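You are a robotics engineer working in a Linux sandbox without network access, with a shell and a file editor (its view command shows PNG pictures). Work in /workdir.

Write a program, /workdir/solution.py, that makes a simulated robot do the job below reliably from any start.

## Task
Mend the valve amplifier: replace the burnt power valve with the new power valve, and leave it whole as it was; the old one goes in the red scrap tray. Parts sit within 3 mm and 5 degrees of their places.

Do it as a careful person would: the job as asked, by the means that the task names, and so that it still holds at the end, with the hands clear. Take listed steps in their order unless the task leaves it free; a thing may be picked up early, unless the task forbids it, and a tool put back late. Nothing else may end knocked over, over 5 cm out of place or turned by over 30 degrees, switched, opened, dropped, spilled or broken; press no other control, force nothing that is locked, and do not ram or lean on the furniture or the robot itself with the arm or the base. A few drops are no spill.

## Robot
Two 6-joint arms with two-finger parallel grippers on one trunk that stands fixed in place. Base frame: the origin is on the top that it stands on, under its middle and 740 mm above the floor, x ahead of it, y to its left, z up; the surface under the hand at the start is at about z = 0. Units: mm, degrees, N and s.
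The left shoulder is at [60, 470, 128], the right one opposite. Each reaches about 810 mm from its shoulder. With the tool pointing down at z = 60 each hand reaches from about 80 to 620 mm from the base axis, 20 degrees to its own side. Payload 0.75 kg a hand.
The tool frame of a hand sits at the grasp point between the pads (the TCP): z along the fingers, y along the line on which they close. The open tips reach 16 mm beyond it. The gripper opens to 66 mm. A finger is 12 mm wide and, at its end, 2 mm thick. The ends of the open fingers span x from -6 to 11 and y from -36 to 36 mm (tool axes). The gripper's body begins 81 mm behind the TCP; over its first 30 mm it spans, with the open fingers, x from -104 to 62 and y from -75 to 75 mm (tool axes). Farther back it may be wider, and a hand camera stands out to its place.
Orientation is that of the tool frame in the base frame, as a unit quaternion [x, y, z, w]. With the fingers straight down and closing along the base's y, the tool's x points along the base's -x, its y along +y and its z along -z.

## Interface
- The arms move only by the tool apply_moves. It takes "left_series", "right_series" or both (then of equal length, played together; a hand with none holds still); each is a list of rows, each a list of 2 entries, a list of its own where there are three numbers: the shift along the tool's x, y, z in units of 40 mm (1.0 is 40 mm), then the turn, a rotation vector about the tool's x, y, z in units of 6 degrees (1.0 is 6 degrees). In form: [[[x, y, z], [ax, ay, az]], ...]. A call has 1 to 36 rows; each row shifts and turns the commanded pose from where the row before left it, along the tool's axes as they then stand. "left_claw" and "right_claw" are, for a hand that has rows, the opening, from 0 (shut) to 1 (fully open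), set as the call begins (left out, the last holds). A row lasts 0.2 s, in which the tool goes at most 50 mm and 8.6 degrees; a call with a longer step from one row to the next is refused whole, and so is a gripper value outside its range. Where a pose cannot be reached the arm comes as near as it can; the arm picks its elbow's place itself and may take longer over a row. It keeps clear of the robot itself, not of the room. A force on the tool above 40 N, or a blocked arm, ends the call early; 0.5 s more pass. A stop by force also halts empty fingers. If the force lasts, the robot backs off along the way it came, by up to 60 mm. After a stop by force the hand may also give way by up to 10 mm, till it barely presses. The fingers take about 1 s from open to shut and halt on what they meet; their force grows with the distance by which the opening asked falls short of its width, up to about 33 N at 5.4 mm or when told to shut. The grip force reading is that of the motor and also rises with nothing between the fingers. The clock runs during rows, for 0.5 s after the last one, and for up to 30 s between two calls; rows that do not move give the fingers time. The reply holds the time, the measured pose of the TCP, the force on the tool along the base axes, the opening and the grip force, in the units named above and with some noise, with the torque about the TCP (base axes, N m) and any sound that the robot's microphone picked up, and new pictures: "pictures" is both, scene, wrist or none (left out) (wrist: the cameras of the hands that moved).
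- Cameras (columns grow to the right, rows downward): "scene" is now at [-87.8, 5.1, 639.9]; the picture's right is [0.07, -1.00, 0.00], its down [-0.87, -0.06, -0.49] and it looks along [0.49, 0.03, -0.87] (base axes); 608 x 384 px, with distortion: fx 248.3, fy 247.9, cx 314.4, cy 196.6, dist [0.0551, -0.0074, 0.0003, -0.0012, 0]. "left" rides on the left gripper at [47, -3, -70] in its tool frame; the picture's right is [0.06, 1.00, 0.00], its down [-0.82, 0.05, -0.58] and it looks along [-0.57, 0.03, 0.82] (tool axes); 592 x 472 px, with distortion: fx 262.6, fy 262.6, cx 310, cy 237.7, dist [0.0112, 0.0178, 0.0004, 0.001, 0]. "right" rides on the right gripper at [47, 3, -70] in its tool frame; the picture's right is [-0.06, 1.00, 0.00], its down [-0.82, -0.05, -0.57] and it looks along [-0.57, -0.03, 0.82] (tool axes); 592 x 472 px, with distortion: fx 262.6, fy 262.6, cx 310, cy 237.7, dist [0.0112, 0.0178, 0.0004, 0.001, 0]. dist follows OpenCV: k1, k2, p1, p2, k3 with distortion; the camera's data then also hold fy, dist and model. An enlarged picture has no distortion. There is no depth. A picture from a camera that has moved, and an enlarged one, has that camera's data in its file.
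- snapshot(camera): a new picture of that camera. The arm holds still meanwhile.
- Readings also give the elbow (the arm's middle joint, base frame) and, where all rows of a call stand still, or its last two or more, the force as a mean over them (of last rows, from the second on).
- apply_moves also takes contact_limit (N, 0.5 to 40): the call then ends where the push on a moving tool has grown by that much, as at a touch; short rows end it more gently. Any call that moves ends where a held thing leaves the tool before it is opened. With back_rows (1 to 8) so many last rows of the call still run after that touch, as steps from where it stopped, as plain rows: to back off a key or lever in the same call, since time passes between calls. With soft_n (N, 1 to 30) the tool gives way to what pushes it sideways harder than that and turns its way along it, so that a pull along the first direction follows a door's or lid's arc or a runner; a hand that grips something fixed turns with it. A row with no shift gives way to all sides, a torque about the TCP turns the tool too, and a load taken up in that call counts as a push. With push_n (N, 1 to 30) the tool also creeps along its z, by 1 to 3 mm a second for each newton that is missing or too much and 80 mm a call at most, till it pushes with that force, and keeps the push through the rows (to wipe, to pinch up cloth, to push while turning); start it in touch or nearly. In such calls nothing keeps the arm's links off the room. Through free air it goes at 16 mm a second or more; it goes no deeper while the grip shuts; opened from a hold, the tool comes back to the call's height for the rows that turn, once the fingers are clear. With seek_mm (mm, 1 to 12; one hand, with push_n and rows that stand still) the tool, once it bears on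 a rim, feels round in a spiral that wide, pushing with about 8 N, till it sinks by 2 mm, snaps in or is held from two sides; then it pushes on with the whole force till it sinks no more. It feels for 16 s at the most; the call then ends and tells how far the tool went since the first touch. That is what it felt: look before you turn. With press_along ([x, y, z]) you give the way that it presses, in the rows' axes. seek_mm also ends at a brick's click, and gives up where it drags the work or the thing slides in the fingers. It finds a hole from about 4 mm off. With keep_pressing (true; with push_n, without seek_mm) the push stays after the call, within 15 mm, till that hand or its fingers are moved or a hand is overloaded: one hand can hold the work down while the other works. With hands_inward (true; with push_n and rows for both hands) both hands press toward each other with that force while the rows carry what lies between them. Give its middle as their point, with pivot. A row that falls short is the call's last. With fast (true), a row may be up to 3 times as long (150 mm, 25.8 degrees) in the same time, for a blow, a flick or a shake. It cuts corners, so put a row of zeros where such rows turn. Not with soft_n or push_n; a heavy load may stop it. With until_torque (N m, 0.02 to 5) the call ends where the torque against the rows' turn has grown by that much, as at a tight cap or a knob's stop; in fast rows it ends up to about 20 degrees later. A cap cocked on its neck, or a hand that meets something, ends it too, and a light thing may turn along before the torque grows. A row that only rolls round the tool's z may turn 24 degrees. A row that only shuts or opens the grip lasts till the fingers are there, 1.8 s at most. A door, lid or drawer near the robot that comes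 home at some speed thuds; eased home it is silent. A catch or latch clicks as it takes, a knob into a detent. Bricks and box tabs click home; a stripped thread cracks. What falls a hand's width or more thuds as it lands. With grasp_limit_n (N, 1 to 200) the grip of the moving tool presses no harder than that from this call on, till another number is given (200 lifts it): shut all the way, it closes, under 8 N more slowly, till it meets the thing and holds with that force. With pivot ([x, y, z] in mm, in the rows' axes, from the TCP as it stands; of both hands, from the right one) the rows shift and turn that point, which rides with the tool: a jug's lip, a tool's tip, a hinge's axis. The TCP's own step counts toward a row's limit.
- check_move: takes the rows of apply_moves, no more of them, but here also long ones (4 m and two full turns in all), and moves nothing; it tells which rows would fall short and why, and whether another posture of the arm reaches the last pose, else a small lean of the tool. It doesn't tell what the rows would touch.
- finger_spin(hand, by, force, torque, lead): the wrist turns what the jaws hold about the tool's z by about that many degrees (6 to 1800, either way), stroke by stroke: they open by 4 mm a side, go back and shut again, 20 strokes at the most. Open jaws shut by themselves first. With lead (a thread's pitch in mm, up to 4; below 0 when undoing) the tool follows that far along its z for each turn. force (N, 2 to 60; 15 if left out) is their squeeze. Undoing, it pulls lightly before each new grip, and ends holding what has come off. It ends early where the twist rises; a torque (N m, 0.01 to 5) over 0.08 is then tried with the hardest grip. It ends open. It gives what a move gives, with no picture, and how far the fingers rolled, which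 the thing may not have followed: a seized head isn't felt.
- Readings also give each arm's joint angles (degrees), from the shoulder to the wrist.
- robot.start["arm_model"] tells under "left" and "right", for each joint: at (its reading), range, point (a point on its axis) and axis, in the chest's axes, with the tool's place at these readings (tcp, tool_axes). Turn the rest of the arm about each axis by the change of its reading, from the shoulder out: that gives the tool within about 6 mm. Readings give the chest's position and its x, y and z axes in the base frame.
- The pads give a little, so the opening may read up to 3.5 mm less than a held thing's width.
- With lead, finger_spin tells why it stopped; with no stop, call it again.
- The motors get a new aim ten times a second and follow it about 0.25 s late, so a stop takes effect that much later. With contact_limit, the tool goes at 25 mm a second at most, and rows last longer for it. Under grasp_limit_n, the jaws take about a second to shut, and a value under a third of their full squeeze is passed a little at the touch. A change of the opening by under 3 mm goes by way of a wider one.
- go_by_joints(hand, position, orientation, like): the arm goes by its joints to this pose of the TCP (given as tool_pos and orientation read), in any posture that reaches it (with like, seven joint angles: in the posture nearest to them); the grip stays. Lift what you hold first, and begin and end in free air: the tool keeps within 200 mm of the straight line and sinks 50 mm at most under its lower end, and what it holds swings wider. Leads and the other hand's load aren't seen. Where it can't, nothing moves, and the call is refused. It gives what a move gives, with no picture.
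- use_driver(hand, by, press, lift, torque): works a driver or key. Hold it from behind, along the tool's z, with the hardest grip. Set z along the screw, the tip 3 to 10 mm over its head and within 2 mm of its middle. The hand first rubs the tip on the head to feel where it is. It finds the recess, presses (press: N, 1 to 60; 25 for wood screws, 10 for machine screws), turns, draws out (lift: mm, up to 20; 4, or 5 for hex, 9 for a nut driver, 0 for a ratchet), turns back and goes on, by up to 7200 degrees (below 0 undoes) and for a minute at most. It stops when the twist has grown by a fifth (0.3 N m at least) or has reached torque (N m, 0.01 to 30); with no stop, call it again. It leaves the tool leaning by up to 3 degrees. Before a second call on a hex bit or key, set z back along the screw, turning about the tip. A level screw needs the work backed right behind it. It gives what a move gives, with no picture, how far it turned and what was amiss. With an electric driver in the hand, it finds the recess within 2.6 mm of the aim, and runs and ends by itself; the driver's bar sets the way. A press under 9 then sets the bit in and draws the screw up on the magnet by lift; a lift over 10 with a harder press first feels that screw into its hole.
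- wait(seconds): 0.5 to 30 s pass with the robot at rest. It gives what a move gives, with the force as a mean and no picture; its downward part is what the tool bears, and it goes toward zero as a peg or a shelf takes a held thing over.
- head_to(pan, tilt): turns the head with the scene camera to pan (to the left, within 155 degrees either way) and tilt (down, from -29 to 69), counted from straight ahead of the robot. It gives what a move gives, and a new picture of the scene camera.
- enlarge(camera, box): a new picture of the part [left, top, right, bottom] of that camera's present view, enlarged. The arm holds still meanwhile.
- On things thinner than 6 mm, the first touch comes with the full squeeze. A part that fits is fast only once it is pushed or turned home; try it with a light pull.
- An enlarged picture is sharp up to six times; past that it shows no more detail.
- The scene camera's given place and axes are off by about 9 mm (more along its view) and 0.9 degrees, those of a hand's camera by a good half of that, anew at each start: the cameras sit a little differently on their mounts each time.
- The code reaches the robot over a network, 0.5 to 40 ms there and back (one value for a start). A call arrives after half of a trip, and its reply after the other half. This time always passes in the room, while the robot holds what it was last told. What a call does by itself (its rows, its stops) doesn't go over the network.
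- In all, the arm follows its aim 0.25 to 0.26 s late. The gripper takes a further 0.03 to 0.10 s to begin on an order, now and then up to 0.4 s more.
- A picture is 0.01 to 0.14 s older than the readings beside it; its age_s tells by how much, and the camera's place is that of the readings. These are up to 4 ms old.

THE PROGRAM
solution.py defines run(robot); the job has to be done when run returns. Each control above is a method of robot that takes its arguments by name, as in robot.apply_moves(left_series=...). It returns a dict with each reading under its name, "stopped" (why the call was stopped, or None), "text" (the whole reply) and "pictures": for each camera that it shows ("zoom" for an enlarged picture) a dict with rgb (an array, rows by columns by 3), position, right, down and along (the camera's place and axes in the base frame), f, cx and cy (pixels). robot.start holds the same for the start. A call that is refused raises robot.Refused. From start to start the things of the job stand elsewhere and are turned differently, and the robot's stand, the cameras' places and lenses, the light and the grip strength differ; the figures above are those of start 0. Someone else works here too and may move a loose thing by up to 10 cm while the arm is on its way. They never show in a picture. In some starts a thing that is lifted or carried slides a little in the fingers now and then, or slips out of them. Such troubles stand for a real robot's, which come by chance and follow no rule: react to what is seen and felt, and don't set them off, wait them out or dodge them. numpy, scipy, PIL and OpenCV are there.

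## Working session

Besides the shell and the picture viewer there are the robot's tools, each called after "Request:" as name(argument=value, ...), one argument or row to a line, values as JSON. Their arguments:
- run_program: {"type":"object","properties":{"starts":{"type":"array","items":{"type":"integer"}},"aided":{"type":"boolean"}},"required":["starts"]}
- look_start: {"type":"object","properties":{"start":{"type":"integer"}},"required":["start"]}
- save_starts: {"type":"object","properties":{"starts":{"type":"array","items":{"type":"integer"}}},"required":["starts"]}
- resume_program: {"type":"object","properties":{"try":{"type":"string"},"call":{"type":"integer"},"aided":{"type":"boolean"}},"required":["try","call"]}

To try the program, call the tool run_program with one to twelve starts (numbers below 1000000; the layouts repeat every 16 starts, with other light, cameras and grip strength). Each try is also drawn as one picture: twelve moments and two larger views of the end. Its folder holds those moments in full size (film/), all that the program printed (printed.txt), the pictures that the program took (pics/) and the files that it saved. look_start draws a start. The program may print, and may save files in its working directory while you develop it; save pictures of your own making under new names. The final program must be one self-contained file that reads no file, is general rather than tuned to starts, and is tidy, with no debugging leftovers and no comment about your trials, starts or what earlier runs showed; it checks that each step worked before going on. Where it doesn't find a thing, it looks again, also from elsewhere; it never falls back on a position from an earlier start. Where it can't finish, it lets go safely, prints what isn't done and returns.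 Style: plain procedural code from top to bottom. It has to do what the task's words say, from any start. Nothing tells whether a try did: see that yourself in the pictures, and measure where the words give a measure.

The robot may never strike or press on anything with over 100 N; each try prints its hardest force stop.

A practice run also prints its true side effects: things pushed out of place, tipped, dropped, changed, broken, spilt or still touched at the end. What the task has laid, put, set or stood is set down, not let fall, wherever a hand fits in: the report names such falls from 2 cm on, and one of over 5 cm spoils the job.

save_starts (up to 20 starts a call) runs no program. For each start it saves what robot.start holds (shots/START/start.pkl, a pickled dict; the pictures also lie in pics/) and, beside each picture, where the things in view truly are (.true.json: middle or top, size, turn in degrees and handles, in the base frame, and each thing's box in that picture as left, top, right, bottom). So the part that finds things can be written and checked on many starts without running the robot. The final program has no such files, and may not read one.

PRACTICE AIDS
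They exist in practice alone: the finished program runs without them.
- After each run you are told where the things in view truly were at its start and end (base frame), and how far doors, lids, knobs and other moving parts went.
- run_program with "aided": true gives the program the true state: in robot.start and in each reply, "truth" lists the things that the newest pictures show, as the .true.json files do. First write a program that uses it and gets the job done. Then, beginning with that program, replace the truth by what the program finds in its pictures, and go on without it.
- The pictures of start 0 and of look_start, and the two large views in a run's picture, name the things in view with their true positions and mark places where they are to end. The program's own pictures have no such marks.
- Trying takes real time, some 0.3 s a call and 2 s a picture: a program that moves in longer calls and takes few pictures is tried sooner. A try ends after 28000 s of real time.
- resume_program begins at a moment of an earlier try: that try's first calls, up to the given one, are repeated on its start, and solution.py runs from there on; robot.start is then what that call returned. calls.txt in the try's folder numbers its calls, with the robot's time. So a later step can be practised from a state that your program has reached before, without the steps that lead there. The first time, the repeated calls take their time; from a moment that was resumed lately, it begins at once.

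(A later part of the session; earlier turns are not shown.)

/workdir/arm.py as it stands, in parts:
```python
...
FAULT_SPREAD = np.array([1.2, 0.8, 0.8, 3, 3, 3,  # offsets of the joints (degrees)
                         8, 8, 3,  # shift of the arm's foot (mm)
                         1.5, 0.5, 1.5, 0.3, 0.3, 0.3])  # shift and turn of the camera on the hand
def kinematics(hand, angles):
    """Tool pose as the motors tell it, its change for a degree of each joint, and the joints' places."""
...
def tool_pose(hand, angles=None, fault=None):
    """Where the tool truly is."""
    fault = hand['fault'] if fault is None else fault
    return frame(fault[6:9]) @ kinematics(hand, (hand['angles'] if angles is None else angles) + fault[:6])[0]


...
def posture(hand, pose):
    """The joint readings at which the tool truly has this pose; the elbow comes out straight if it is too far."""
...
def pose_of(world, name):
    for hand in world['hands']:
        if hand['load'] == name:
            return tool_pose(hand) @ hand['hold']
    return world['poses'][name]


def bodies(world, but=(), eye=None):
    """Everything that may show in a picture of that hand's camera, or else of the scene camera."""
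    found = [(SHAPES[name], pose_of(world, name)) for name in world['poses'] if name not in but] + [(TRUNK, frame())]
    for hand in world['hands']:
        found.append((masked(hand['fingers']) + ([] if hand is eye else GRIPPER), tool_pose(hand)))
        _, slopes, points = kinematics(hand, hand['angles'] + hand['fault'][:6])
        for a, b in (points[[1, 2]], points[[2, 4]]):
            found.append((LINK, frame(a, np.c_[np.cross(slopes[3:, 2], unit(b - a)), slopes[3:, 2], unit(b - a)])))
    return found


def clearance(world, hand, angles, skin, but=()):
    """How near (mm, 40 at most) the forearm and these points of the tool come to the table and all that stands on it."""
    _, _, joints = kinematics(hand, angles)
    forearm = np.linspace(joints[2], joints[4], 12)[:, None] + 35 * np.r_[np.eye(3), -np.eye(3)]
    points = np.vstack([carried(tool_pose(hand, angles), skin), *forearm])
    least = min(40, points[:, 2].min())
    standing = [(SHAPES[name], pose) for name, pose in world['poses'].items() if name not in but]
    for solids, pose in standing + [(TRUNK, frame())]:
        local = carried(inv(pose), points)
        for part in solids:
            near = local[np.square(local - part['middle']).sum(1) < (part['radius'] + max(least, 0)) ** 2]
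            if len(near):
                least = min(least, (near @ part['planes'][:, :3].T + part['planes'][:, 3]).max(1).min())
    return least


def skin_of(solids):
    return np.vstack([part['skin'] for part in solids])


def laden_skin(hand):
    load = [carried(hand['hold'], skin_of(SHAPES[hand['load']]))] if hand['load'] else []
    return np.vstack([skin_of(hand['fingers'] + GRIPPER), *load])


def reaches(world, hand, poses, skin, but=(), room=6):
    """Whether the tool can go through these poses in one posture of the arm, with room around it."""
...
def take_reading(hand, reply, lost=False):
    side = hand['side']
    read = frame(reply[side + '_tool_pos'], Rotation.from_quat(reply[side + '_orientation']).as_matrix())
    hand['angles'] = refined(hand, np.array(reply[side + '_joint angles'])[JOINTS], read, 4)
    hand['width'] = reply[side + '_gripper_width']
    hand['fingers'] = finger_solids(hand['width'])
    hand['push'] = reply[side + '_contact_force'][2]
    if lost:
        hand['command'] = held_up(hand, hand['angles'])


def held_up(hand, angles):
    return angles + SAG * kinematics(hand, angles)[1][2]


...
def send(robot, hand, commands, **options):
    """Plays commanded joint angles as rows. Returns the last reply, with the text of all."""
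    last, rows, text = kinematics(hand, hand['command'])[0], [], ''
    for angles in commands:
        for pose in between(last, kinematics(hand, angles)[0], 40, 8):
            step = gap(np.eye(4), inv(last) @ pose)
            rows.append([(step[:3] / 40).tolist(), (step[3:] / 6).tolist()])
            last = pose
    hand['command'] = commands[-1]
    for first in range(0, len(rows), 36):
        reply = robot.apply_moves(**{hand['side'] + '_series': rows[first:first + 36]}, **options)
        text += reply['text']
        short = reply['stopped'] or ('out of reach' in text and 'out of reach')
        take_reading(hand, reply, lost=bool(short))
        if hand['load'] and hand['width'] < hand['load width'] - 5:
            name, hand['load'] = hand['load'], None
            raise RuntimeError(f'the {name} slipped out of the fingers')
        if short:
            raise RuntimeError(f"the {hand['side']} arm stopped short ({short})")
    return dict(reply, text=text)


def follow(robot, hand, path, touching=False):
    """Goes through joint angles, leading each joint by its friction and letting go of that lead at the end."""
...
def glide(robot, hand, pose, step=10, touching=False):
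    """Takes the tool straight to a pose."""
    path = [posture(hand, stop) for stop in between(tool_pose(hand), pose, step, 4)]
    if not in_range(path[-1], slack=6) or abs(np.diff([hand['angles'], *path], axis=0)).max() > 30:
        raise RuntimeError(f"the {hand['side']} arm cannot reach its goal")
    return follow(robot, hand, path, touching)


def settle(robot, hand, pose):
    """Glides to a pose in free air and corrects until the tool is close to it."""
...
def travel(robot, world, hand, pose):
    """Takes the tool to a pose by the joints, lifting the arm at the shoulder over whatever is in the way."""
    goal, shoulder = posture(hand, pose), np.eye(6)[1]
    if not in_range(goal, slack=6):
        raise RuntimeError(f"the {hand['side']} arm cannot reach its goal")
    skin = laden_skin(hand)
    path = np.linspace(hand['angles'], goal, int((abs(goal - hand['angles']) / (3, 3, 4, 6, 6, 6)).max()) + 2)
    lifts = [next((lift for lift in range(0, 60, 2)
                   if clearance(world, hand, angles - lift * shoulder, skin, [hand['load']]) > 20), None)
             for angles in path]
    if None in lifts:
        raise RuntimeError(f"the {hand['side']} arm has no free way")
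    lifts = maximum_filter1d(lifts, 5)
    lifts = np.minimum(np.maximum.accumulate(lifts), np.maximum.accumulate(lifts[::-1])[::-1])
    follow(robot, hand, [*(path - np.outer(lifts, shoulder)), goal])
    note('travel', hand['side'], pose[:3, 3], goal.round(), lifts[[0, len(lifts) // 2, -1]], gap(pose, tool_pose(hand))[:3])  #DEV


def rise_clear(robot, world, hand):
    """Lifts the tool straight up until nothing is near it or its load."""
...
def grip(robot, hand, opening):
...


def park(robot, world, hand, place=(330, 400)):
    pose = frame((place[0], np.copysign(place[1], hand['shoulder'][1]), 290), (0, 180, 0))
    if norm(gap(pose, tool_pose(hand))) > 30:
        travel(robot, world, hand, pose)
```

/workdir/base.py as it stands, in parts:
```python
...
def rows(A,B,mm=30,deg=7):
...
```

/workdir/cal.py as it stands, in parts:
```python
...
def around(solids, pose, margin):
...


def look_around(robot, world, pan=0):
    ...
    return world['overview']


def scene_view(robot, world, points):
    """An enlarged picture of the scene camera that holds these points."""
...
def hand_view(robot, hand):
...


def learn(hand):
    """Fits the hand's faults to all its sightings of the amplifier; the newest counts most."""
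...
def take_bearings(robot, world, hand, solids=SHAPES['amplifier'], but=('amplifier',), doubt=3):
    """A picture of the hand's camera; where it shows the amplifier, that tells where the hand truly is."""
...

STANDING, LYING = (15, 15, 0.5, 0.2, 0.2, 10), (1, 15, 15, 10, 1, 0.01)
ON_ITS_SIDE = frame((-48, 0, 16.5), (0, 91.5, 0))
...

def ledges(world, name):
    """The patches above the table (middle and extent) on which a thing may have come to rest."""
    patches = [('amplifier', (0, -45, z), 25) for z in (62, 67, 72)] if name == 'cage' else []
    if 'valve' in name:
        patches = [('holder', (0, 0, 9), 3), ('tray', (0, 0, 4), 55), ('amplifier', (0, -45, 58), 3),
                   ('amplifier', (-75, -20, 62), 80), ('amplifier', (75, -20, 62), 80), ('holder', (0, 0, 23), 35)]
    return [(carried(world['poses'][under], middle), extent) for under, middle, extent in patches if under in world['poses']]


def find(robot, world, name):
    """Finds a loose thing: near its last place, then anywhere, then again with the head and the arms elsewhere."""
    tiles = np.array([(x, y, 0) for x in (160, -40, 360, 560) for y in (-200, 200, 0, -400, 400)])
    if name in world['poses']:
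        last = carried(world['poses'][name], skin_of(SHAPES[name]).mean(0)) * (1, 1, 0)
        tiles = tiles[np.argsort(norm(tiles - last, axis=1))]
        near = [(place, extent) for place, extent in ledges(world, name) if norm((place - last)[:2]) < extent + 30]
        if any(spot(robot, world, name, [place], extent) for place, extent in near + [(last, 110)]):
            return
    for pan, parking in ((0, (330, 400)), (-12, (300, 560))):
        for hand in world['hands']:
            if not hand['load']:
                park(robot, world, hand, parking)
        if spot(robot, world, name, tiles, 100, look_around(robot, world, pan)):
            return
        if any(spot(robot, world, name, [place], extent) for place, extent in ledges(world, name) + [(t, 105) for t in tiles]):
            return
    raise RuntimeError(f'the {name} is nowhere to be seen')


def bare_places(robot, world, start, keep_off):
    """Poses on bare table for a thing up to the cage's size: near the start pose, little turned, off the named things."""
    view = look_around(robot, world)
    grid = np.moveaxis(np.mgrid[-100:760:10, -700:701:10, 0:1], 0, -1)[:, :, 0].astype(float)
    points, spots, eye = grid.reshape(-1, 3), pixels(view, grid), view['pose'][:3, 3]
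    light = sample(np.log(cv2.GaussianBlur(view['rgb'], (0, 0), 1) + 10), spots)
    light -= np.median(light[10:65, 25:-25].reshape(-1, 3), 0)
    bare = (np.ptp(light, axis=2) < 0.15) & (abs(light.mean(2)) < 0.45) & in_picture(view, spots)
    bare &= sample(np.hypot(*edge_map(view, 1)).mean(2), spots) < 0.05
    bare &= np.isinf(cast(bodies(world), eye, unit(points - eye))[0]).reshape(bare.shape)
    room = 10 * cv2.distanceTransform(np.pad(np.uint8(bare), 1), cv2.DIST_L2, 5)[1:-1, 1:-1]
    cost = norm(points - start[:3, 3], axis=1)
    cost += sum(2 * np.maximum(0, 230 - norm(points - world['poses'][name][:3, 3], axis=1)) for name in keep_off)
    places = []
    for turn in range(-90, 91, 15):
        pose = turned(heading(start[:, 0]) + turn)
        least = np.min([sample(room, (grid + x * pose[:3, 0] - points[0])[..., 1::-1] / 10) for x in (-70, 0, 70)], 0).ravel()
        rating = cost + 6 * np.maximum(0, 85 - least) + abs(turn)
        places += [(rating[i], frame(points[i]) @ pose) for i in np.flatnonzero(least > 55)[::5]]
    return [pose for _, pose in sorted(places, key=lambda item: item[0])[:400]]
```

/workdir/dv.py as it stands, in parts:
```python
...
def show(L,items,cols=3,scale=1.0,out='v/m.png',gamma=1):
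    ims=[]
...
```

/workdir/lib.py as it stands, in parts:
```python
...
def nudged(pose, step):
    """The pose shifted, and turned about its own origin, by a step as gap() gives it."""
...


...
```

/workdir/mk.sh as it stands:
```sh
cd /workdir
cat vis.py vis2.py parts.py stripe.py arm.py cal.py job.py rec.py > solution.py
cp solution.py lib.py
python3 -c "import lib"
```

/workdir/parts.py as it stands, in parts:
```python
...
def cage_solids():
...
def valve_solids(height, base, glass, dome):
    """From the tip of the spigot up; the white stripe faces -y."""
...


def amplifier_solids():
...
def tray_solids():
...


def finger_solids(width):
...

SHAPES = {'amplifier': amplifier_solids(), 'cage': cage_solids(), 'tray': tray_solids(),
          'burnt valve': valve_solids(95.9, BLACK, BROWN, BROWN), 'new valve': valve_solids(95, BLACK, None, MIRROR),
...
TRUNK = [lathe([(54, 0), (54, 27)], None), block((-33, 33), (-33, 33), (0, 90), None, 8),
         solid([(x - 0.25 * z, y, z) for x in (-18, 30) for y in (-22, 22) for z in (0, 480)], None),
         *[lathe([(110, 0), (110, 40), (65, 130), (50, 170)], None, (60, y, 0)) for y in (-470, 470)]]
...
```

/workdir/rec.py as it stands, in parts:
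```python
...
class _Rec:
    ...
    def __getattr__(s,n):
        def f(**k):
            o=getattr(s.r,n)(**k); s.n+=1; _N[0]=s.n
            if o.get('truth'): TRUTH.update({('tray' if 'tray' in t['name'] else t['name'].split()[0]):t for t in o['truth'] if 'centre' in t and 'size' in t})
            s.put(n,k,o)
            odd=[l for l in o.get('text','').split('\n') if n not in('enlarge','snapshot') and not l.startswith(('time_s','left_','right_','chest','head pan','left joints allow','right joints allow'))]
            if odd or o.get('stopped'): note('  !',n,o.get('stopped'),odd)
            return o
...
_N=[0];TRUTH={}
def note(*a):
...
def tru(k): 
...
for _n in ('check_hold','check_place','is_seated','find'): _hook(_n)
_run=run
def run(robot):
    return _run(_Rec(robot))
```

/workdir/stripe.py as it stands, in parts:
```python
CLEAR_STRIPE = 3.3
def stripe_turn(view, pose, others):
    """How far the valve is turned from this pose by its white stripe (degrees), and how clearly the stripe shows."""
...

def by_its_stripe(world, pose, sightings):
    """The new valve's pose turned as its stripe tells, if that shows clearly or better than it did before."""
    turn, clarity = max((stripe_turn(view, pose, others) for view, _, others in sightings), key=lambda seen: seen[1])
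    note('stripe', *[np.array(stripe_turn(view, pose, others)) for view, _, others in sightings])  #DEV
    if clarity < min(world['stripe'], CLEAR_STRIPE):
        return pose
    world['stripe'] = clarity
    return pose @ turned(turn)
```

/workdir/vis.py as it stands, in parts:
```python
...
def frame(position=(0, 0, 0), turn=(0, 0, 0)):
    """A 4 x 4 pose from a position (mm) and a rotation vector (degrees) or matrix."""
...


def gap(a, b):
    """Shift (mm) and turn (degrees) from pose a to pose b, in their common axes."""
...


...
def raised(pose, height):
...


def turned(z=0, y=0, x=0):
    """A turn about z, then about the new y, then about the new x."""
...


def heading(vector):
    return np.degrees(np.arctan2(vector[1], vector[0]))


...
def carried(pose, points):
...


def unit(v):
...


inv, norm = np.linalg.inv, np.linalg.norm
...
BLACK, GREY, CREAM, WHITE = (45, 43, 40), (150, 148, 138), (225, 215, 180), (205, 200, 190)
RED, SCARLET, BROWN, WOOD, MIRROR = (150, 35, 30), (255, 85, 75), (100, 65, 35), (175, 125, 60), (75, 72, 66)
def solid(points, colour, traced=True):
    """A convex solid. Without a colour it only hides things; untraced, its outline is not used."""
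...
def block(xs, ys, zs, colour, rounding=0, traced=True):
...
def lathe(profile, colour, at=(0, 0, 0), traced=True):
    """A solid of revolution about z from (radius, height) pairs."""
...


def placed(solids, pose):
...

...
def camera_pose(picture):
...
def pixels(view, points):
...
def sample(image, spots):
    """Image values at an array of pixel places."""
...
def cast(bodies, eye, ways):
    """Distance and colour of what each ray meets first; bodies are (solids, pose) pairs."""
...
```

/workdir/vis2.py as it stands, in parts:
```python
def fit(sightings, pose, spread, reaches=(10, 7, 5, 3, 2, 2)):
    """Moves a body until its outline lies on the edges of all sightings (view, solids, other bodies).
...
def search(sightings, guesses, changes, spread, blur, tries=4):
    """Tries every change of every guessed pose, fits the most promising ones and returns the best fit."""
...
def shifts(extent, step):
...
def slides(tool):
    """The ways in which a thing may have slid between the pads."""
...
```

```bash
cd /workdir && mkdir -p old/v13 && cp vis.py vis2.py parts.py stripe.py arm.py cal.py job.py rec.py old/v13/ && cat > hnd.py <<'E'


# ---------------------------------------------------------------- handling things

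PAD = frame((2.5, 0, 10))  # where the pads bear on a thing, in the tool's axes


def grasp(height, azimuth, lean):
    """A pose of the tool in a thing's axes: the camera toward the azimuth, the wrist leaning that way too."""
    return frame((0, 0, height)) @ turned(azimuth, lean, 180) @ inv(PAD)


def jaws(name, tool):
    """How thick a thing is where that grasp takes it, and how far to open for it."""
    if 'valve' in name:
        return 27, 48
    return (11.5, 22) if abs(tool[1, 1]) > 0.7 else (43, 62)


def headroom(name, pose):
    """How far over this pose a thing is free to go sideways."""
    if 'valve' in name:
        return 55 if stands(pose) else 40
    return 105 if pose[2, 3] > 45 else 40


def hand_with(world, name):
    return next((hand for hand in world['hands'] if hand['load'] == name), None)


def nearest_hands(world, *poses):
    return sorted(world['hands'], key=lambda hand: sum(norm(hand['shoulder'] - pose[:3, 3]) for pose in poses))


def seat_of(world, name):
    return world['poses']['amplifier'] @ SEATS[name]


def first_goal(world, hand, name, tool, goals, room):
    """The first of these poses of a thing at which, and over which, the hand can hold it by that grasp."""
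    skin = skin_of(finger_solids(jaws(name, tool)[1]) + GRIPPER)
    for goal in goals:
        stops = [goal @ tool, raised(goal @ tool, headroom(name, goal))]
        if reaches(world, hand, stops, skin[skin[:, 2] < 0], [name], room):
            return goal
    return None


def choose(world, name, options, goals):
    """A hand, and the first (pose, grasp) option by which it can bring the thing to one of the goals."""
    hands = nearest_hands(world, options[0][0], goals[0])
    for hand, room, (pose, tool) in itertools.product(hands, (12, 5), options):
        if all(first_goal(world, hand, name, tool, stops, room) is not None for stops in ([pose], goals)):
            note('choose', hand['side'], room, [i for i, o in enumerate(options) if o[0] is pose and o[1] is tool])  #DEV
            world['poses'][name] = pose
            return hand, tool
    raise RuntimeError(f'no hand can reach the {name}')


def check_place(robot, world, hand, name):
    """Measures a resting thing with the hand's camera, and returns that view."""
    view, pose, others = take_bearings(robot, world, hand), world['poses'][name], bodies(world, [name], hand)
    spread = resting_spread(name, pose, (6, 2), (0.5, 4))
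    pose, match, _ = search([(view, SHAPES[name], others)], [pose], shifts(12, 1.5), spread, 3)
    note('check', name, match, gap(world['poses'][name], pose), tru(name))  #DEV
    if match[0] < 0.45:
        raise RuntimeError(f'the {name} is no longer where it was')
    world['poses'][name] = pose
    return view


def check_hold(robot, world, hand):
    """Measures how the load sits in the fingers, with the hand's camera and the scene camera. Tells if it showed."""
    name = hand['load']
    near = take_bearings(robot, world, hand)
    pose = pose_of(world, name)
    far = scene_view(robot, world, around(SHAPES[name], pose, 20))
    far['play'] = 0.5 + norm(gap(pose, seat_of(world, name))[:2]) / 30
    sightings = [(far, SHAPES[name], bodies(world, [name])), (near, SHAPES[name], bodies(world, [name], hand))]
    spread = (3, 3, 3, 3, 3, 0.01 if 'valve' in name else 3)
    kept, slid = fit(sightings, pose, spread), search(sightings, [pose], slides(tool_pose(hand)), spread, 3)
    pose, match, _ = slid if slid[1].sum() > kept[1].sum() + 0.15 else kept
    note('hold', name, match, round(kept[1].sum() - slid[1].sum(), 2), gap(hand['hold'], inv(tool_pose(hand)) @ pose), pose[:3, 3], np.degrees(np.arccos(pose[2, 2])), tru(name))  #DEV
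    if match.sum() < 0.8:
        return False
    if name == 'new valve' and world['stripe']:
        pose = by_its_stripe(world, pose, sightings, CLEAR_STRIPE)
    hand['hold'] = inv(tool_pose(hand)) @ pose
    return True


def take_hold(robot, world, name, options, goals):
    """Shuts the fingers on a thing, looking at it again on the way down. Returns the hand."""
    hand, tool = choose(world, name, options, goals)
    (thickness, opening), hover = jaws(name, tool), min(55, headroom(name, world['poses'][name]))
    park(robot, world, but=hand)
    grip(robot, hand, opening)
    travel(robot, world, hand, raised(world['poses'][name] @ tool, hover))
    for height in (hover - 12, 0):
        check_place(robot, world, hand, name)
        settle(robot, hand, raised(world['poses'][name] @ tool, height))
    grip(robot, hand, 0)
    note('width', hand['width'], tru(name))  #DEV
    if abs(hand['width'] - thickness) > 4:
        grip(robot, hand, max(opening, min(66, hand['width'] + 10)))
        raise RuntimeError(f'the fingers missed the {name}')
    hand.update({'load': name, 'load width': hand['width'], 'hold': inv(tool_pose(hand)) @ world['poses'][name]})
    return hand


def pick(robot, world, name, options, goals):
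    """Takes hold of a thing and lifts it straight up. Returns the hand."""
    hand = take_hold(robot, world, name, options, goals)
    start = tool_pose(hand)
    glide(robot, hand, raised(start, 25), 4, touching=True)
    if gap(start, tool_pose(hand))[2] < 12:
        let_go(robot, world, hand)
        raise RuntimeError(f'the {name} does not come free')
    glide(robot, hand, raised(start, headroom(name, world['poses'][name])))
    return hand


def carry(robot, world, hand, goals):
    """Brings the load over the first goal that the hand can reach, and returns that goal."""
    name = hand['load']
    for room in (10, 2):
        goal = first_goal(world, hand, name, inv(hand['hold']), goals, room)
        if goal is not None:
            travel(robot, world, hand, raised(goal, headroom(name, goal)) @ inv(hand['hold']))
            return goal
    raise RuntimeError(f'the {name} cannot be brought to its place as it is held')


def lower(robot, hand, goal, height, step=3):
    """Lowers the load toward that height over its goal. Returns the height it came to, and whether it snapped in."""
    reply = glide(robot, hand, raised(goal, height) @ inv(hand['hold']), step, touching=True)
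    note('lower', height, gap(goal, tool_pose(hand) @ hand['hold']), reply[hand['side'] + '_contact_force'][2])  #DEV
    return gap(goal, tool_pose(hand) @ hand['hold'])[2], 'snap' in reply['text']


def let_go(robot, world, hand):
    """Stops pressing, opens the fingers and lifts them clear."""
    name = hand['load']
    follow(robot, hand, [hand['angles']], touching=True)
    world['poses'][name], hand['load'] = pose_of(world, name), None
    grip(robot, hand, jaws(name, hand['hold'])[1])
    rise_clear(robot, world, hand)


def set_down(robot, world, hand, goal):
    """Lowers the load until what is under it bears it, and lets go."""
    lower(robot, hand, goal, 10, 6)
    for height in (-4, -8, -12):
        if lower(robot, hand, goal, height, 2)[0] > height + 3:
            break
    let_go(robot, world, hand)


def line_up(robot, world, hand, goal, height):
    """Holds the load at that height right over its goal, by the cameras."""
    for _ in range(3):
        settle(robot, hand, raised(goal, height) @ inv(hand['hold']))
        if not check_hold(robot, world, hand):
            raise RuntimeError(f"the {hand['load']} cannot be made out in the fingers")
        miss = gap(goal, pose_of(world, hand['load']))
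        if norm(miss[3:]) > 25:
            raise RuntimeError(f"the {hand['load']} has turned in the fingers")
        if norm(miss[:2]) < 1.3 and norm(miss[3:]) < 1.5:
            break


def plug_in(robot, world, hand, depth):
    """Lowers the load into its seat of that depth, pushes until it snaps home, lets go and looks at it."""
    name = hand['load']
    seat = seat_of(world, name)
    for _ in range(5):
        line_up(robot, world, hand, seat, depth + 5)
        for push in (0, 6, 12, 17):
            height, home = lower(robot, hand, seat, -push)
            if home:
                let_go(robot, world, hand)
                if not is_seated(robot, world, name):
                    raise RuntimeError(f'the {name} does not sit in its place')
                return
            if height > depth - 5:
                break
        glide(robot, hand, raised(tool_pose(hand), depth + 8 - height), 4)
    raise RuntimeError(f'the {name} does not go into its seat')


def is_seated(robot, world, name):
    """Whether the scene camera shows a part in its place on the amplifier."""
    park(robot, world)
    seat, others = seat_of(world, name), bodies(world, [name])
    view = scene_view(robot, world, around(SHAPES[name], seat, 15))
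    lifts, spread = np.array([frame((0, 0, z)) for z in range(0, 16, 2)]), resting_spread(name, seat, (1, 6), (2, 3))
    pose, match, _ = search([(view, SHAPES[name], others)], [seat], lifts, spread, 2)
    miss = gap(seat, pose)
    note('seated', name, match, miss, tru(name))  #DEV
    if match[0] > 0.55:
        world['poses'][name] = pose
    return match[0] > 0.55 and norm(miss[:3]) < 3 and norm(miss[3:]) < 4
E
cat > job.py <<'E'


# ---------------------------------------------------------------- getting ready

def new_hand(robot, side):
    model, chest = robot.start['arm_model'][side], np.array(robot.start['chest position'])
    hand = {'side': side, 'model': model, 'chest': chest, 'shoulder': chest + model['point'][1], 'load': None,
            'first tool': frame(model['tcp'], Rotation.from_matrix(np.transpose(model['tool_axes'])).as_matrix()),
            'fault': np.zeros(15), 'fixes': []}
    take_reading(hand, robot.start, lost=True)
    hand['mount'] = inv(tool_pose(hand)) @ camera_pose(robot.start['pictures'][side])
    return hand


def check_cameras(robot, world):
    """Finds how each hand's camera sits from where it sees the fingers, against other ground if need be."""
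    offsets = np.array([frame(shift, np.eye(3)) for shift in itertools.product(range(-20, 21, 2), repeat=3)])
    for hand in world['hands']:
        for place in ((370, 230), (300, 330), (420, 130)):
            park(robot, world, place)
            sightings = []
            for opening in (24, 66):
                grip(robot, hand, opening)
                sightings.append((dict(hand_view(robot, hand), pose=hand['mount']), hand['fingers'], ()))
            fingers, _, _ = search(sightings, [frame()], offsets, (5, 5, 5, 0.02, 0.02, 0.02), 5)
            fingers, match, _ = fit(sightings, fingers, (5, 5, 5, 0.4, 0.4, 0.4), (4, 3, 2, 2))
            note('mount', match, gap(frame(), fingers))  #DEV
            if match.mean() > 0.6:
                hand['mount'] = inv(fingers) @ hand['mount']
                break
        else:
            raise RuntimeError(f"the {hand['side']} hand's camera does not show its fingers")


def find_amplifier(robot, world):
    """Finds the amplifier and, since it stands level on the table, corrects the scene camera's pose by it."""
    for pan in (0, 20, -20):
        guesses = [frame((260, 6 * pan, 0), (0, 0, a)) for a in range(0, 360, 6)]
        pose, match, _ = search([(look_around(robot, world, pan), WHOLE, ())], guesses, shifts(180, 6),
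                                (30, 30, 10, 0.5, 0.5, 10), 1.5)
        view = scene_view(robot, world, around(WHOLE, pose, 8))
        pose, match, _ = fit([(view, WHOLE, ())], pose, (30, 30, 30, 3, 3, 10))
        if match[0] > 0.7:
            break
        park(robot, world)
    else:
        raise RuntimeError('the amplifier is nowhere to be seen')
    place = pose[:3, 3] - 0.7 * pose[2, 3] * view['pose'][:3, 2] / view['pose'][2, 2]
    level = frame(place * (1, 1, 0), (0, 0, heading(pose[:, 0])))
    correction = inv(view['pose']) @ level @ inv(pose) @ view['pose']
    world['head fault'] = world['head fault'] @ correction
    world['overview']['pose'] = world['overview']['pose'] @ correction
    world['poses'].update({name: level @ SEATS[name] for name in AS_FOUND})
    note('amp', match, gap(frame(), pose), gap(frame(), level), tru('amplifier'))  #DEV


def check_arms(robot, world):
    """Learns each arm's faults from looks at the amplifier in different postures."""
    middle = carried(world['poses']['amplifier'], (0, -20, 260))
    for hand in world['hands']:
        outward = unit((middle - hand['shoulder']) * (1, 1, 0))
        for back, lean, roll in ((90, 0, 0), (20, 15, 70), (20, 15, -70), (60, 10, -35), (60, 10, 35)):
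            poses = [frame(middle - (back + 2 * more) * outward) @ turned(heading(outward), 180 - lean - more)
                     @ turned(roll) for more in range(0, 45, 5)]
            pose = next((pose for pose in poses if reaches(world, hand, [pose], laden_skin(hand), room=35)), None)
            if len(hand['fixes']) < 3 and pose is not None:
                travel(robot, world, hand, pose)
                take_bearings(robot, world, hand, WHOLE, AS_FOUND, 4.5 if hand['fixes'] else 9)
        park(robot, world)
        note(hand['fault'])  #DEV
        if len(hand['fixes']) < 3:
            raise RuntimeError(f"the {hand['side']} hand's camera does not show the amplifier")
    world['poses']['trunk'] = frame(np.mean([hand['fault'][6:9] for hand in world['hands']], 0))


def find_loose_things(robot, world):
    for name in ('tray', 'holder', 'new valve'):
        find(robot, world, name)
    world['bare places'] = bare_places(robot, world, seat_of(world, 'cage'), ('tray', 'holder', 'new valve'))


# ---------------------------------------------------------------- the job

def cage_grasps(pose):
    return [(pose, grasp(99, azimuth, lean)) for lean in (0, 10, -10, 20, -20, 35, -35) for azimuth in (0, 180)]


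def side_grasps(pose, leans):
    """Grasps of a valve with the wrist toward its -x, the side that is up when it lies."""
    spins = range(0, 360, 15) if stands(pose) else (0, 15, -15)
    return [(pose @ turned(spin), grasp(64, 180 * (lean > 0), lean)) for lean in leans for spin in spins]


def laid_down(place, slopes=(14, 22, 30)):
    """Poses in which a valve lies nearly level around a place, with its base on the ground."""
    return [place @ turned(turn) @ frame((-45, 0, 16 - 0.3 * slope), (0, 90 - slope, 0))
            for slope in slopes for turn in (0, 180, 30, -30, 150, -150, 60, -60, 120, -120)]


def take_cage_off(robot, world):
    hand, poses = hand_with(world, 'cage'), world['poses']
    if not hand:
        if not is_seated(robot, world, 'cage'):
            find(robot, world, 'cage')
        if poses['cage'][2, 3] < 45:
            return
        hand = pick(robot, world, 'cage', cage_grasps(poses['cage']), world['bare places'])
    place = carry(robot, world, hand, world['bare places'])
    check_hold(robot, world, hand)
    set_down(robot, world, hand, place)
    check_place(robot, world, hand, 'cage')


def is_scrapped(robot, world):
    park(robot, world)
    for name in ('tray', 'burnt valve'):
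        find(robot, world, name)
    middle = carried(inv(world['poses']['tray']) @ world['poses']['burnt valve'], (0, 0, 48))
    return np.all(abs(middle) < (66, 51, 30))


def scrap_burnt_valve(robot, world):
    name, poses = 'burnt valve', world['poses']
    hand = hand_with(world, name)
    find(robot, world, 'tray')
    if not hand:
        if not is_seated(robot, world, name) and is_scrapped(robot, world):
            return
        leans = (40, -40, 30, -30) if stands(poses[name]) else (75, -75, 90, -90, 60, -60, 105, -105)
        hand = pick(robot, world, name, side_grasps(poses[name], leans), laid_down(raised(poses['tray'], 4), [14]))
    carry(robot, world, hand, laid_down(raised(poses['tray'], 4)))
    if not spot(robot, world, 'tray', [poses['tray'][:3, 3]], 20):
        check_place(robot, world, hand, 'tray')
    check_hold(robot, world, hand)
    set_down(robot, world, hand, carry(robot, world, hand, laid_down(raised(poses['tray'], 4))))
    if not is_scrapped(robot, world):
        raise RuntimeError('the burnt valve does not lie in the tray')


def stand_up_new_valve(robot, world):
    """Stands the new valve in the wooden holder, where it can be seen all round and taken from above."""
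    name, poses = 'new valve', world['poses']
    find(robot, world, 'holder')
    goals = [poses['holder'] @ frame((0, 0, 9), (0, 0, spin)) for spin in range(0, 360, 15)]
    options = side_grasps(poses[name], (55, 62, 70, -45, -55, 80, 90))
    hand = hand_with(world, name) or pick(robot, world, name, options, goals)
    goals.sort(key=lambda goal: norm(posture(hand, goal @ inv(hand['hold'])) - hand['angles']))
    goal = carry(robot, world, hand, goals)
    check_hold(robot, world, hand)
    check_place(robot, world, hand, 'holder')
    goal = frame(carried(poses['holder'], (0, 0, 9)), goal[:3, :3])
    line_up(robot, world, hand, goal, 19)
    if lower(robot, hand, goal, -4)[0] > 7:
        raise RuntimeError('the new valve does not go into the holder')
    let_go(robot, world, hand)
    park(robot, world)
    find(robot, world, name)
    if not stands(poses[name]):
        raise RuntimeError('the new valve does not stand in the holder')


def read_stripe(robot, world):
    """Finds which way the standing new valve's stripe faces, looking from other sides if need be."""
    name, poses = 'new valve', world['poses']
    view = scene_view(robot, world, around(SHAPES[name], poses[name], 10))
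    poses[name] = by_its_stripe(world, poses[name], [(view, None, bodies(world, [name]))], 0)
    hand = nearest_hands(world, poses[name])[0]
    away = heading(poses[name][:3, 3] - view['pose'][:3, 3])
    for azimuth in away + np.array([0, 70, -70, 35, -35, 110, -110, 145, -145, 180]):
        if world['stripe'] > CLEAR_STRIPE:
            return
        posts = [frame(poses[name][:3, 3]) @ turned(azimuth) @ frame((out, 0, 0)) @ grasp(125, 0, lean)
                 for out in (30, 60) for lean in (0, 15, -15, 30)]
        post = next((post for post in posts if reaches(world, hand, [post], laden_skin(hand), room=15)), None)
        if post is not None:
            grip(robot, hand, 50)
            travel(robot, world, hand, post)
            sighting = (check_place(robot, world, hand, name), None, bodies(world, [name], hand))
            poses[name] = by_its_stripe(world, poses[name], [sighting], world['stripe'])


def fit_new_valve(robot, world):
    """Plugs the new valve in with its stripe toward the arrow on the chassis, so that the spigot's key fits."""
    name, poses, seat = 'new valve', world['poses'], seat_of(world, 'new valve')
    world['stripe'] = 0
    if not hand_with(world, name):
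        find(robot, world, name)
    if hand_with(world, name) or not stands(poses[name]):
        stand_up_new_valve(robot, world)
    read_stripe(robot, world)
    options = [(poses[name], grasp(64, aside - 90, lean))
               for asides in ((45, -45, 20, -20, 0, 65, -65), (90, -90, 135, -135, 180))
               for lean in (0, 12, -12, 24, -24) for aside in asides]
    hand = pick(robot, world, name, options, [seat])
    carry(robot, world, hand, [seat])
    check_hold(robot, world, hand)
    if world['stripe'] < CLEAR_STRIPE:
        raise RuntimeError("the new valve's stripe does not show")
    if norm(gap(seat, pose_of(world, name))[3:]) > 15:
        carry(robot, world, hand, [seat])
    plug_in(robot, world, hand, 14)


def stand_up_cage(robot, world):
    """Takes the cage that lies on its side by the ends of its handle and tips it upright where it is."""
    pose = world['poses']['cage']
    up = np.sign(pose[2, 1])
    goal = frame(carried(pose, (0, -28 * up, 60)), (0, 0, heading(pose[:, 0])))
    options = [(pose, grasp(104, 90 * up * np.sign(lean), lean)) for lean in (50, -50, 65, -65, 35, -35, 76, -76)]
    hand = take_hold(robot, world, 'cage', options, [goal])
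    for tilt in (70, 50, 30, 15, 0):
        edge = goal @ frame((0, up * (32 * tilt / 90 + 28) - 56 * up * (1 - tilt / 90), 8))
        glide(robot, hand, edge @ turned(x=up * tilt) @ frame((0, 28 * up, 0)) @ inv(hand['hold']), 5, touching=True)
    check_hold(robot, world, hand)
    set_down(robot, world, hand, goal)
    park(robot, world)
    find(robot, world, 'cage')
    if not stands(world['poses']['cage']):
        raise RuntimeError('the cage does not stand up')


def put_cage_back(robot, world):
    hand, poses, seat = hand_with(world, 'cage'), world['poses'], seat_of(world, 'cage')
    if not hand:
        find(robot, world, 'cage')
        if not stands(poses['cage']):
            stand_up_cage(robot, world)
        hand = pick(robot, world, 'cage', cage_grasps(poses['cage']), [seat])
    carry(robot, world, hand, [seat])
    check_hold(robot, world, hand)
    glide(robot, hand, raised(seat, headroom('cage', seat) - 6) @ inv(hand['hold']))
    plug_in(robot, world, hand, 10)


def check_amplifier(robot, world):
    """Follows the amplifier, and what is on it, if it no longer stands where it stood."""
    poses, solids = world['poses'], SHAPES['amplifier']
    before, others = poses['amplifier'], bodies(world, ['amplifier'])
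    view = scene_view(robot, world, around(solids, before, 8))
    pose, match, _ = fit([(view, solids, others)], before, resting_spread('amplifier', before))
    note('amp again', match, gap(before, pose))  #DEV
    if match[0] < 0.5 or norm(gap(before, pose)) > 2:
        spot(robot, world, 'amplifier', [before[:3, 3]], 110)
    if norm(gap(before, poses['amplifier'])) > 2:
        for name in [name for name in poses if poses[name][2, 3] > 45]:
            poses[name] = poses['amplifier'] @ inv(before) @ poses[name]
        for hand in world['hands']:
            del hand['fixes'][3:]
            learn(hand)


def recover(robot, world):
    """Lets things come to rest, takes a load back over where it came from and parks the empty hands."""
    reply = robot.wait(seconds=3)
    for hand in world['hands']:
        take_reading(hand, reply, lost=True)
        name = hand['load']
        if has_lost_load(hand):
            world['poses'][name], hand['load'] = pose_of(world, name), None
        rise_clear(robot, world, hand)
        if hand['load'] and first_goal(world, hand, name, inv(hand['hold']), [world['poses'][name]], 2) is not None:
            carry(robot, world, hand, [world['poses'][name]])
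    park(robot, world)
    look_around(robot, world)
    note([tru(n) for n in ('cage', 'burnt valve', 'new valve', 'tray', 'holder')])  #DEV
    if 'amplifier' in world['poses']:
        check_amplifier(robot, world)


def clear_hands(robot, world):
    """Puts whatever is still held down on bare table and takes the hands away."""
    for hand in world['hands']:
        name = hand['load']
        if name:
            others = [pose[:3, 3] for other, pose in world['poses'].items() if other != name]
            places = [place for place in world['bare places'] if norm(others - place[:3, 3], axis=1).min() > 160]
            goals = places if name == 'cage' else [goal for place in places[:40] for goal in laid_down(place, (14, 40))]
            set_down(robot, world, hand, carry(robot, world, hand, goals + [world['poses'][name]]))
    park(robot, world)


def attempt(robot, world, title, step):
    """Does a step, taking it up again after any trouble. Tells whether it got done."""
    for tries in range(5):
        try:
            if tries:
                recover(robot, world)
            step(robot, world)
            return True
        except (RuntimeError, robot.Refused) as trouble:
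            print(f'Trouble while trying to {title}: {trouble}')
            note('TROUBLE', trouble)  #DEV
    return False


STEPS = [("check the hands' cameras", check_cameras), ('find the amplifier', find_amplifier),
         ('check the arms', check_arms), ('find the loose things', find_loose_things),
         ('take the cage off', take_cage_off), ('put the burnt valve in the tray', scrap_burnt_valve),
         ('plug in the new valve', fit_new_valve), ('put the cage back', put_cage_back)]


def run(robot):
    world = {'hands': [new_hand(robot, side) for side in ('left', 'right')], 'poses': {'trunk': frame()},
             'head fault': frame(), 'stripe': 0}
    for index, (title, step) in enumerate(STEPS):
        note('=====', title, _tm.process_time()); _pk.dump(world, open(f'world{_N[0]}.pkl', 'wb'))  #DEV
        if not attempt(robot, world, title, step):
            attempt(robot, world, 'clear the hands', clear_hands)
            print('Not done:', ', '.join(title for title, _ in STEPS[index:]))
            return
E
python3 - <<'E'
s=open('parts.py').read()
a=s.index('SHAPES = '); 
s=s[:a]+'''def trunk_solids():
    mast = solid([(x - 0.25 * z, y, z) for x in (-18, 30) for y in (-22, 22) for z in (0, 480)], None)
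    feet = [lathe([(110, 0), (110, 40), (65, 130), (50, 170)], None, (60, y, 0)) for y in (-470, 470)]
    return [lathe([(54, 0), (54, 27)], None), block((-33, 33), (-33, 33), (0, 90), None, 8), mast, *feet]


SHAPES = {'trunk': trunk_solids(), 'amplifier': amplifier_solids(), 'cage': cage_solids(), 'tray': tray_solids(),
          'burnt valve': valve_solids(95.9, BLACK, BROWN, BROWN), 'new valve': valve_solids(95, BLACK, None, MIRROR),
          'holder': [block((-45, 45), (-40, 40), (0, 23), WOOD), lathe([(11.3, 23), (11.3, 23.1)], BROWN)]}
GRIPPER = [block(xs, (-half, half), zs, None) for xs, half, zs in [
    ((-24, 24), 77, (-100, -74)), ((20, 64), 11, (-95, -72)), ((-42, 32), 28, (-135, -86)),
    ((-116, -40), 25, (-140, -97)), ((-30, 30), 30, (-225, -135))]]
LINK = [block((-35, 35), (-35, 35), (-20, 310), None)]
SEATS = {'amplifier': frame(), 'cage': frame((0, -45, 62)), 'burnt valve': frame((0, -45.1, 52)),
         'new valve': frame((0, -45.1, 52))}
AS_FOUND = ('amplifier', 'cage', 'burnt valve')
WHOLE = [part for name in AS_FOUND for part in placed(SHAPES[name], SEATS[name])]
'''
open('parts.py','w').write(s)

s=open('stripe.py').read()
a=s.index('def by_its_stripe')
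s=s[:a]+'''def by_its_stripe(world, pose, sightings, least):
    """The new valve's pose turned as its stripe tells, if that shows at least so clearly."""
    turn, clarity = max((stripe_turn(view, pose, others) for view, _, others in sightings), key=lambda seen: seen[1])
    note('stripe', *[np.array(stripe_turn(view, pose, others)) for view, _, others in sightings])  #DEV
    if clarity < least:
        return pose
    world['stripe'] = clarity
    return pose @ turned(turn)
'''
open('stripe.py','w').write(s)

s=open('vis.py').read()
s=s.replace('''def heading(vector):''','''def stands(pose):
    return pose[2, 2] > 0.7


def heading(vector):''')
open('vis.py','w').write(s)

s=open('arm.py').read()
s=s.replace(" if name not in but] + [(TRUNK, frame())]"," if name not in but]")
s=s.replace('''        for a, b in (points[[1, 2]], points[[2, 4]]):''','''        for a, b in points[[[1, 2], [2, 4]]] + hand['fault'][6:9]:''')
s=s.replace('''    _, _, joints = kinematics(hand, angles)
''','''    joints = kinematics(hand, angles + hand['fault'][:6])[2] + hand['fault'][6:9]
''')
s=s.replace('''    standing = [(SHAPES[name], pose) for name, pose in world['poses'].items() if name not in but]
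    for solids, pose in standing + [(TRUNK, frame())]:
        local = carried(inv(pose), points)
        for part in solids:''','''    for name in world['poses'].keys() - set(but):
        local = carried(inv(world['poses'][name]), points)
        for part in SHAPES[name]:''')
s=s.replace("8, 8, 3,  # shift of the arm's foot","14, 14, 3,  # shift of the arm's foot")
s=s.replace("    hand['push'] = reply[side + '_contact_force'][2]\n","")
s=s.replace('''        if hand['load'] and hand['width'] < hand['load width'] - 5:
            name, hand['load'] = hand['load'], None
            raise RuntimeError(f'the {name} slipped out of the fingers')''','''        if has_lost_load(hand):
            raise RuntimeError(f"the {hand['load']} slipped out of the fingers")''')
s=s.replace('''def held_up(''','''def has_lost_load(hand):
    return hand['load'] and hand['width'] < hand['load width'] - 5


def held_up(''')
s=s.replace("for lift in range(0, 60, 2)","for lift in range(0, 44, 2)")
a=s.index('def park(')
s=s[:a]+'''def park(robot, world, place=(330, 400), but=None):
    """Takes the empty hands up and aside."""
    for hand in world['hands']:
        pose = frame((place[0], np.copysign(place[1], hand['shoulder'][1]), 290), (0, 180, 0))
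        if hand is not but and not hand['load'] and norm(gap(pose, tool_pose(hand))) > 40:
            travel(robot, world, hand, pose)
'''
open('arm.py','w').write(s)

s=open('cal.py').read()
a=s.index('STANDING, LYING'); b=s.index('def ledges(')
s=s[:a]+'''TABLE_EDGE = -50
ON_ITS_SIDE = {'valve': frame((-48, 0, 16.5), (0, 91.5, 0)), 'cage': frame((0, 50, 28), (90, 0, 0))}


def resting_spread(name, pose, shift=(15, 0.5), turn=(0.3, 10)):
    """A spread in a resting thing's own axes from (level, upright) pairs; a valve's spin does not show."""
    upright = np.argmax(abs(pose[2, :3])) == np.arange(3)
    spread = np.r_[np.where(upright, *shift[::-1]), np.where(upright, *turn[::-1])]
    return np.r_[spread[:5], 0.01] if 'valve' in name else spread


def ways_to_rest(name):
    """Poses in which a thing may rest around the origin: those standing, then those lying."""
    turns = [0] if 'valve' in name else range(0, 360 if name == 'amplifier' else 180, 6)
    lying = [[turned(a) @ pose for a in range(0, 360, 9)] for kind, pose in ON_ITS_SIDE.items() if kind in name]
    return [[turned(a) for a in turns], *lying]


def colour_fits(view, name, pose, others):
    """Whether the thing is as much redder than grey as it should be."""
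    points = carried(pose, skin_of(SHAPES[name]))
    ways, eye = unit(points - view['pose'][:3, 3]), view['pose'][:3, 3]
    spots = pixels(view, points[cast(others, eye, ways)[0] > norm(points - eye, axis=1)])
    if len(spots) < 10:
        return False
    red, green, blue = np.median(sample(view['rgb'], spots), 0) + 10
    note('colour', name, red / blue, red / green)  #DEV
    if name == 'tray':
        return red / green > 1.9
    return red / blue > 1.5 if name in ('holder', 'burnt valve') else red / blue < 1.6


def spot(robot, world, name, places, extent, view=None):
    """Seeks a thing within extent of some places, then makes sure of it in a close-up."""
    solids, others, found = SHAPES[name], bodies(world, [name]), []
    view = view or scene_view(robot, world, around(solids, frame(places[0]), extent + 30))
    pixel = norm(places[0] - view['pose'][:3, 3]) / view['f'][0]
    for poses in ways_to_rest(name):
        guesses, spread = [frame(place) @ pose for place in places for pose in poses], resting_spread(name, poses[0])
        pose, match, _ = search([(view, solids, others)], guesses, shifts(extent, max(3, 1.5 * pixel)), spread,
                                np.clip(2 / pixel, 1, 4), tries=6)
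        note('spot', name, match, pose[:3, 3])  #DEV
        if match[0] > (0.2 if pixel > 2 else 0.4) and pose[0, 3] > TABLE_EDGE:
            close = scene_view(robot, world, around(solids, pose, 110 if name == 'tray' else 20))
            pose, match, _ = search([(close, solids, others)], [pose], shifts(min(extent, 15), 1.5), spread, 3, tries=2)
            note('close', name, match, pose[:3, 3], tru(name))  #DEV
            if match[0] > (0.45 if name == 'tray' else 0.56) and colour_fits(close, name, pose, others):
                found.append((match[0], pose))
                if match[0] > 0.85:
                    break
    if found:
        pose = max(found, key=lambda item: item[0])[1]
        if name in ('cage', 'tray', 'holder') and pose[:, 0] @ world['poses'].get(name, pose)[:, 0] < 0:
            pose = pose @ turned(180)  # alike end for end: it keeps the way round that it had
        world['poses'][name] = pose
    return bool(found)


'''+s[b:]
s=s.replace('''        for hand in world['hands']:
            if not hand['load']:
                park(robot, world, hand, parking)
''','''        park(robot, world, parking)
''')
s=s.replace('''    places = []
    for turn in range(-90, 91, 15):''','''    cost += 4 * np.maximum(0, np.min([norm(points - hand['shoulder'], axis=1) for hand in world['hands']], 0) - 450)
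    places = []
    for turn in range(-90, 91, 15):''')
open('cal.py','w').write(s)
E
sed -i 's/cal.py job.py/cal.py hnd.py job.py/' mk.sh; sh mk.sh; python3 -m pyflakes solution.py 2>/dev/null | head; grep -h "colour" runs/01[23]*/out.txt | awk '{k=$3; v=$NF; if(!(k in lo)||v<lo[k])lo[k]=v; if(v>hi[k])hi[k]=v} END{for(k in lo)print k,lo[k],hi[k]}'
```

```text
new 1.1 1.68
holder 1.78 2.21
cage 1.02 1.25
burnt 1.67 2.0
tray 2.63 3.38
```

```bash
cd /workdir && python3 - <<'E'
s=open('cal.py').read()
a=s.index('def colour_fits('); b=s.index('def spot(')
s=s[:a]+'''def colour_fits(view, name, pose, others):
    """Whether a thing that is told by its colour is as much redder than grey as it should be."""
    if name not in REDNESS:
        return True
    points = carried(pose, skin_of([part for part in SHAPES[name] if part['colour'][0] > BLACK[0]]))
    ways, eye = unit(points - view['pose'][:3, 3]), view['pose'][:3, 3]
    spots = pixels(view, points[cast(others, eye, ways)[0] > norm(points - eye, axis=1)])
    if len(spots) < 10:
        return False
    red, _, blue = np.median(sample(view['rgb'], spots), 0) + 10
    note('colour', name, red / blue)  #DEV
    return REDNESS[name][0] < red / blue < REDNESS[name][1]


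'''+s[b:]
s=s.replace("TABLE_EDGE = -50\n","TABLE_EDGE = -50\nREDNESS = {'tray': (2, 9), 'holder': (1.45, 3), 'burnt valve': (1.4, 3), 'new valve': (0, 1.55)}  # red over blue\n")
open('cal.py','w').write(s)
s=open('job.py').read()
s=s.replace("frame((0, up * (32 * tilt / 90 + 28) - 56 * up * (1 - tilt / 90), 8))","frame((0, up * (88 * tilt / 90 - 28), 8))")
open('job.py','w').write(s)
s=open('rec.py').read()
s=s.replace('''            o=getattr(s.r,n)(**k); s.n+=1''','''            o=_inject(s.r,n,k); s.n+=1''')
s=s.replace('''_run=run
def run(robot):
''','''_AMPS=[(237,24),(237,-30),(238,-41),(207,-16),(208,-29),(166,-5),(206,-16),(256,-116),(264,-23),(236,-8),(255,-69),(281,-34),(255,8),(273,-19),(225,-24),(277,-22)]
_J={'todo':[],'picks':{},'arm':None}
def _inject(r,n,k):
    a=_J['arm']
    if a and n=='apply_moves' and a['side']+'_series' in k and len(k[a['side']+'_series'])>3:
        a['n']-=1
        if a['n']==0:
            _J['arm']=None; sd=a['side']; rows=k[sd+'_series'][:-4]; z=[[[0,0,0],[0,0,0]]]; m=max(1,int(len(rows)*a['f']))
            r.apply_moves(**{sd+'_series':rows[:m]})
            r.apply_moves(**{sd+'_series':(rows[m:]+z*3)[:3],sd+'_claw':a['w']})
            note('INJECTED DROP')
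            return dict(r.apply_moves(**{sd+'_series':z*4,sd+'_claw':0}),stopped='left the tool')
    return getattr(r,n)(**k)
_take_hold,_choose=take_hold,choose
def take_hold(robot,world,name,*a):
    hand=_take_hold(robot,world,name,*a); _J['picks'][name]=_J['picks'].get(name,0)+1
    for t in _J['todo']:
        if t[:3]==('drop',name,_J['picks'][name]): _J['arm']=dict(side=hand['side'],n=t[3],f=t[4],w=(hand['width']+8)/66)
    return hand
def choose(world,name,*a):
    out=_choose(world,name,*a)
    for t in list(_J['todo']):
        if t[:3]==('move',name,_J['picks'].get(name,0)+1):
            _J['todo'].remove(t); world['poses'][t[3]]=nudged(world['poses'][t[3]],np.array([*t[4],0,0,0,15.])); note('INJECTED MOVE')
    return out
_run=run
def run(robot):
    amp=[t['centre'] for t in robot.start.get('truth') or [] if t['name'].startswith('grey valve amp') and 'centre' in t]
    if amp: _J['todo']=list(INJECT.get(int(np.argmin(norm(np.array(_AMPS)-amp[0][:2],axis=1))),[]))
''')
open('rec.py','w').write(s)
E
cat > inj.py <<'E'
INJECT={0:[('drop','cage',1,2,1.0),('drop','burnt valve',1,2,1.0),('drop','new valve',1,2,1.0)],
        1:[('move','burnt valve',1,'tray',(50,50)),('move','new valve',1,'new valve',(-10,60)),('move','cage',2,'cage',(30,50)),('drop','cage',2,3,.5)]}
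E
sed -i 's/job.py rec.py/job.py rec.py inj.py/' mk.sh; sh mk.sh
```

```text
(no output)
```

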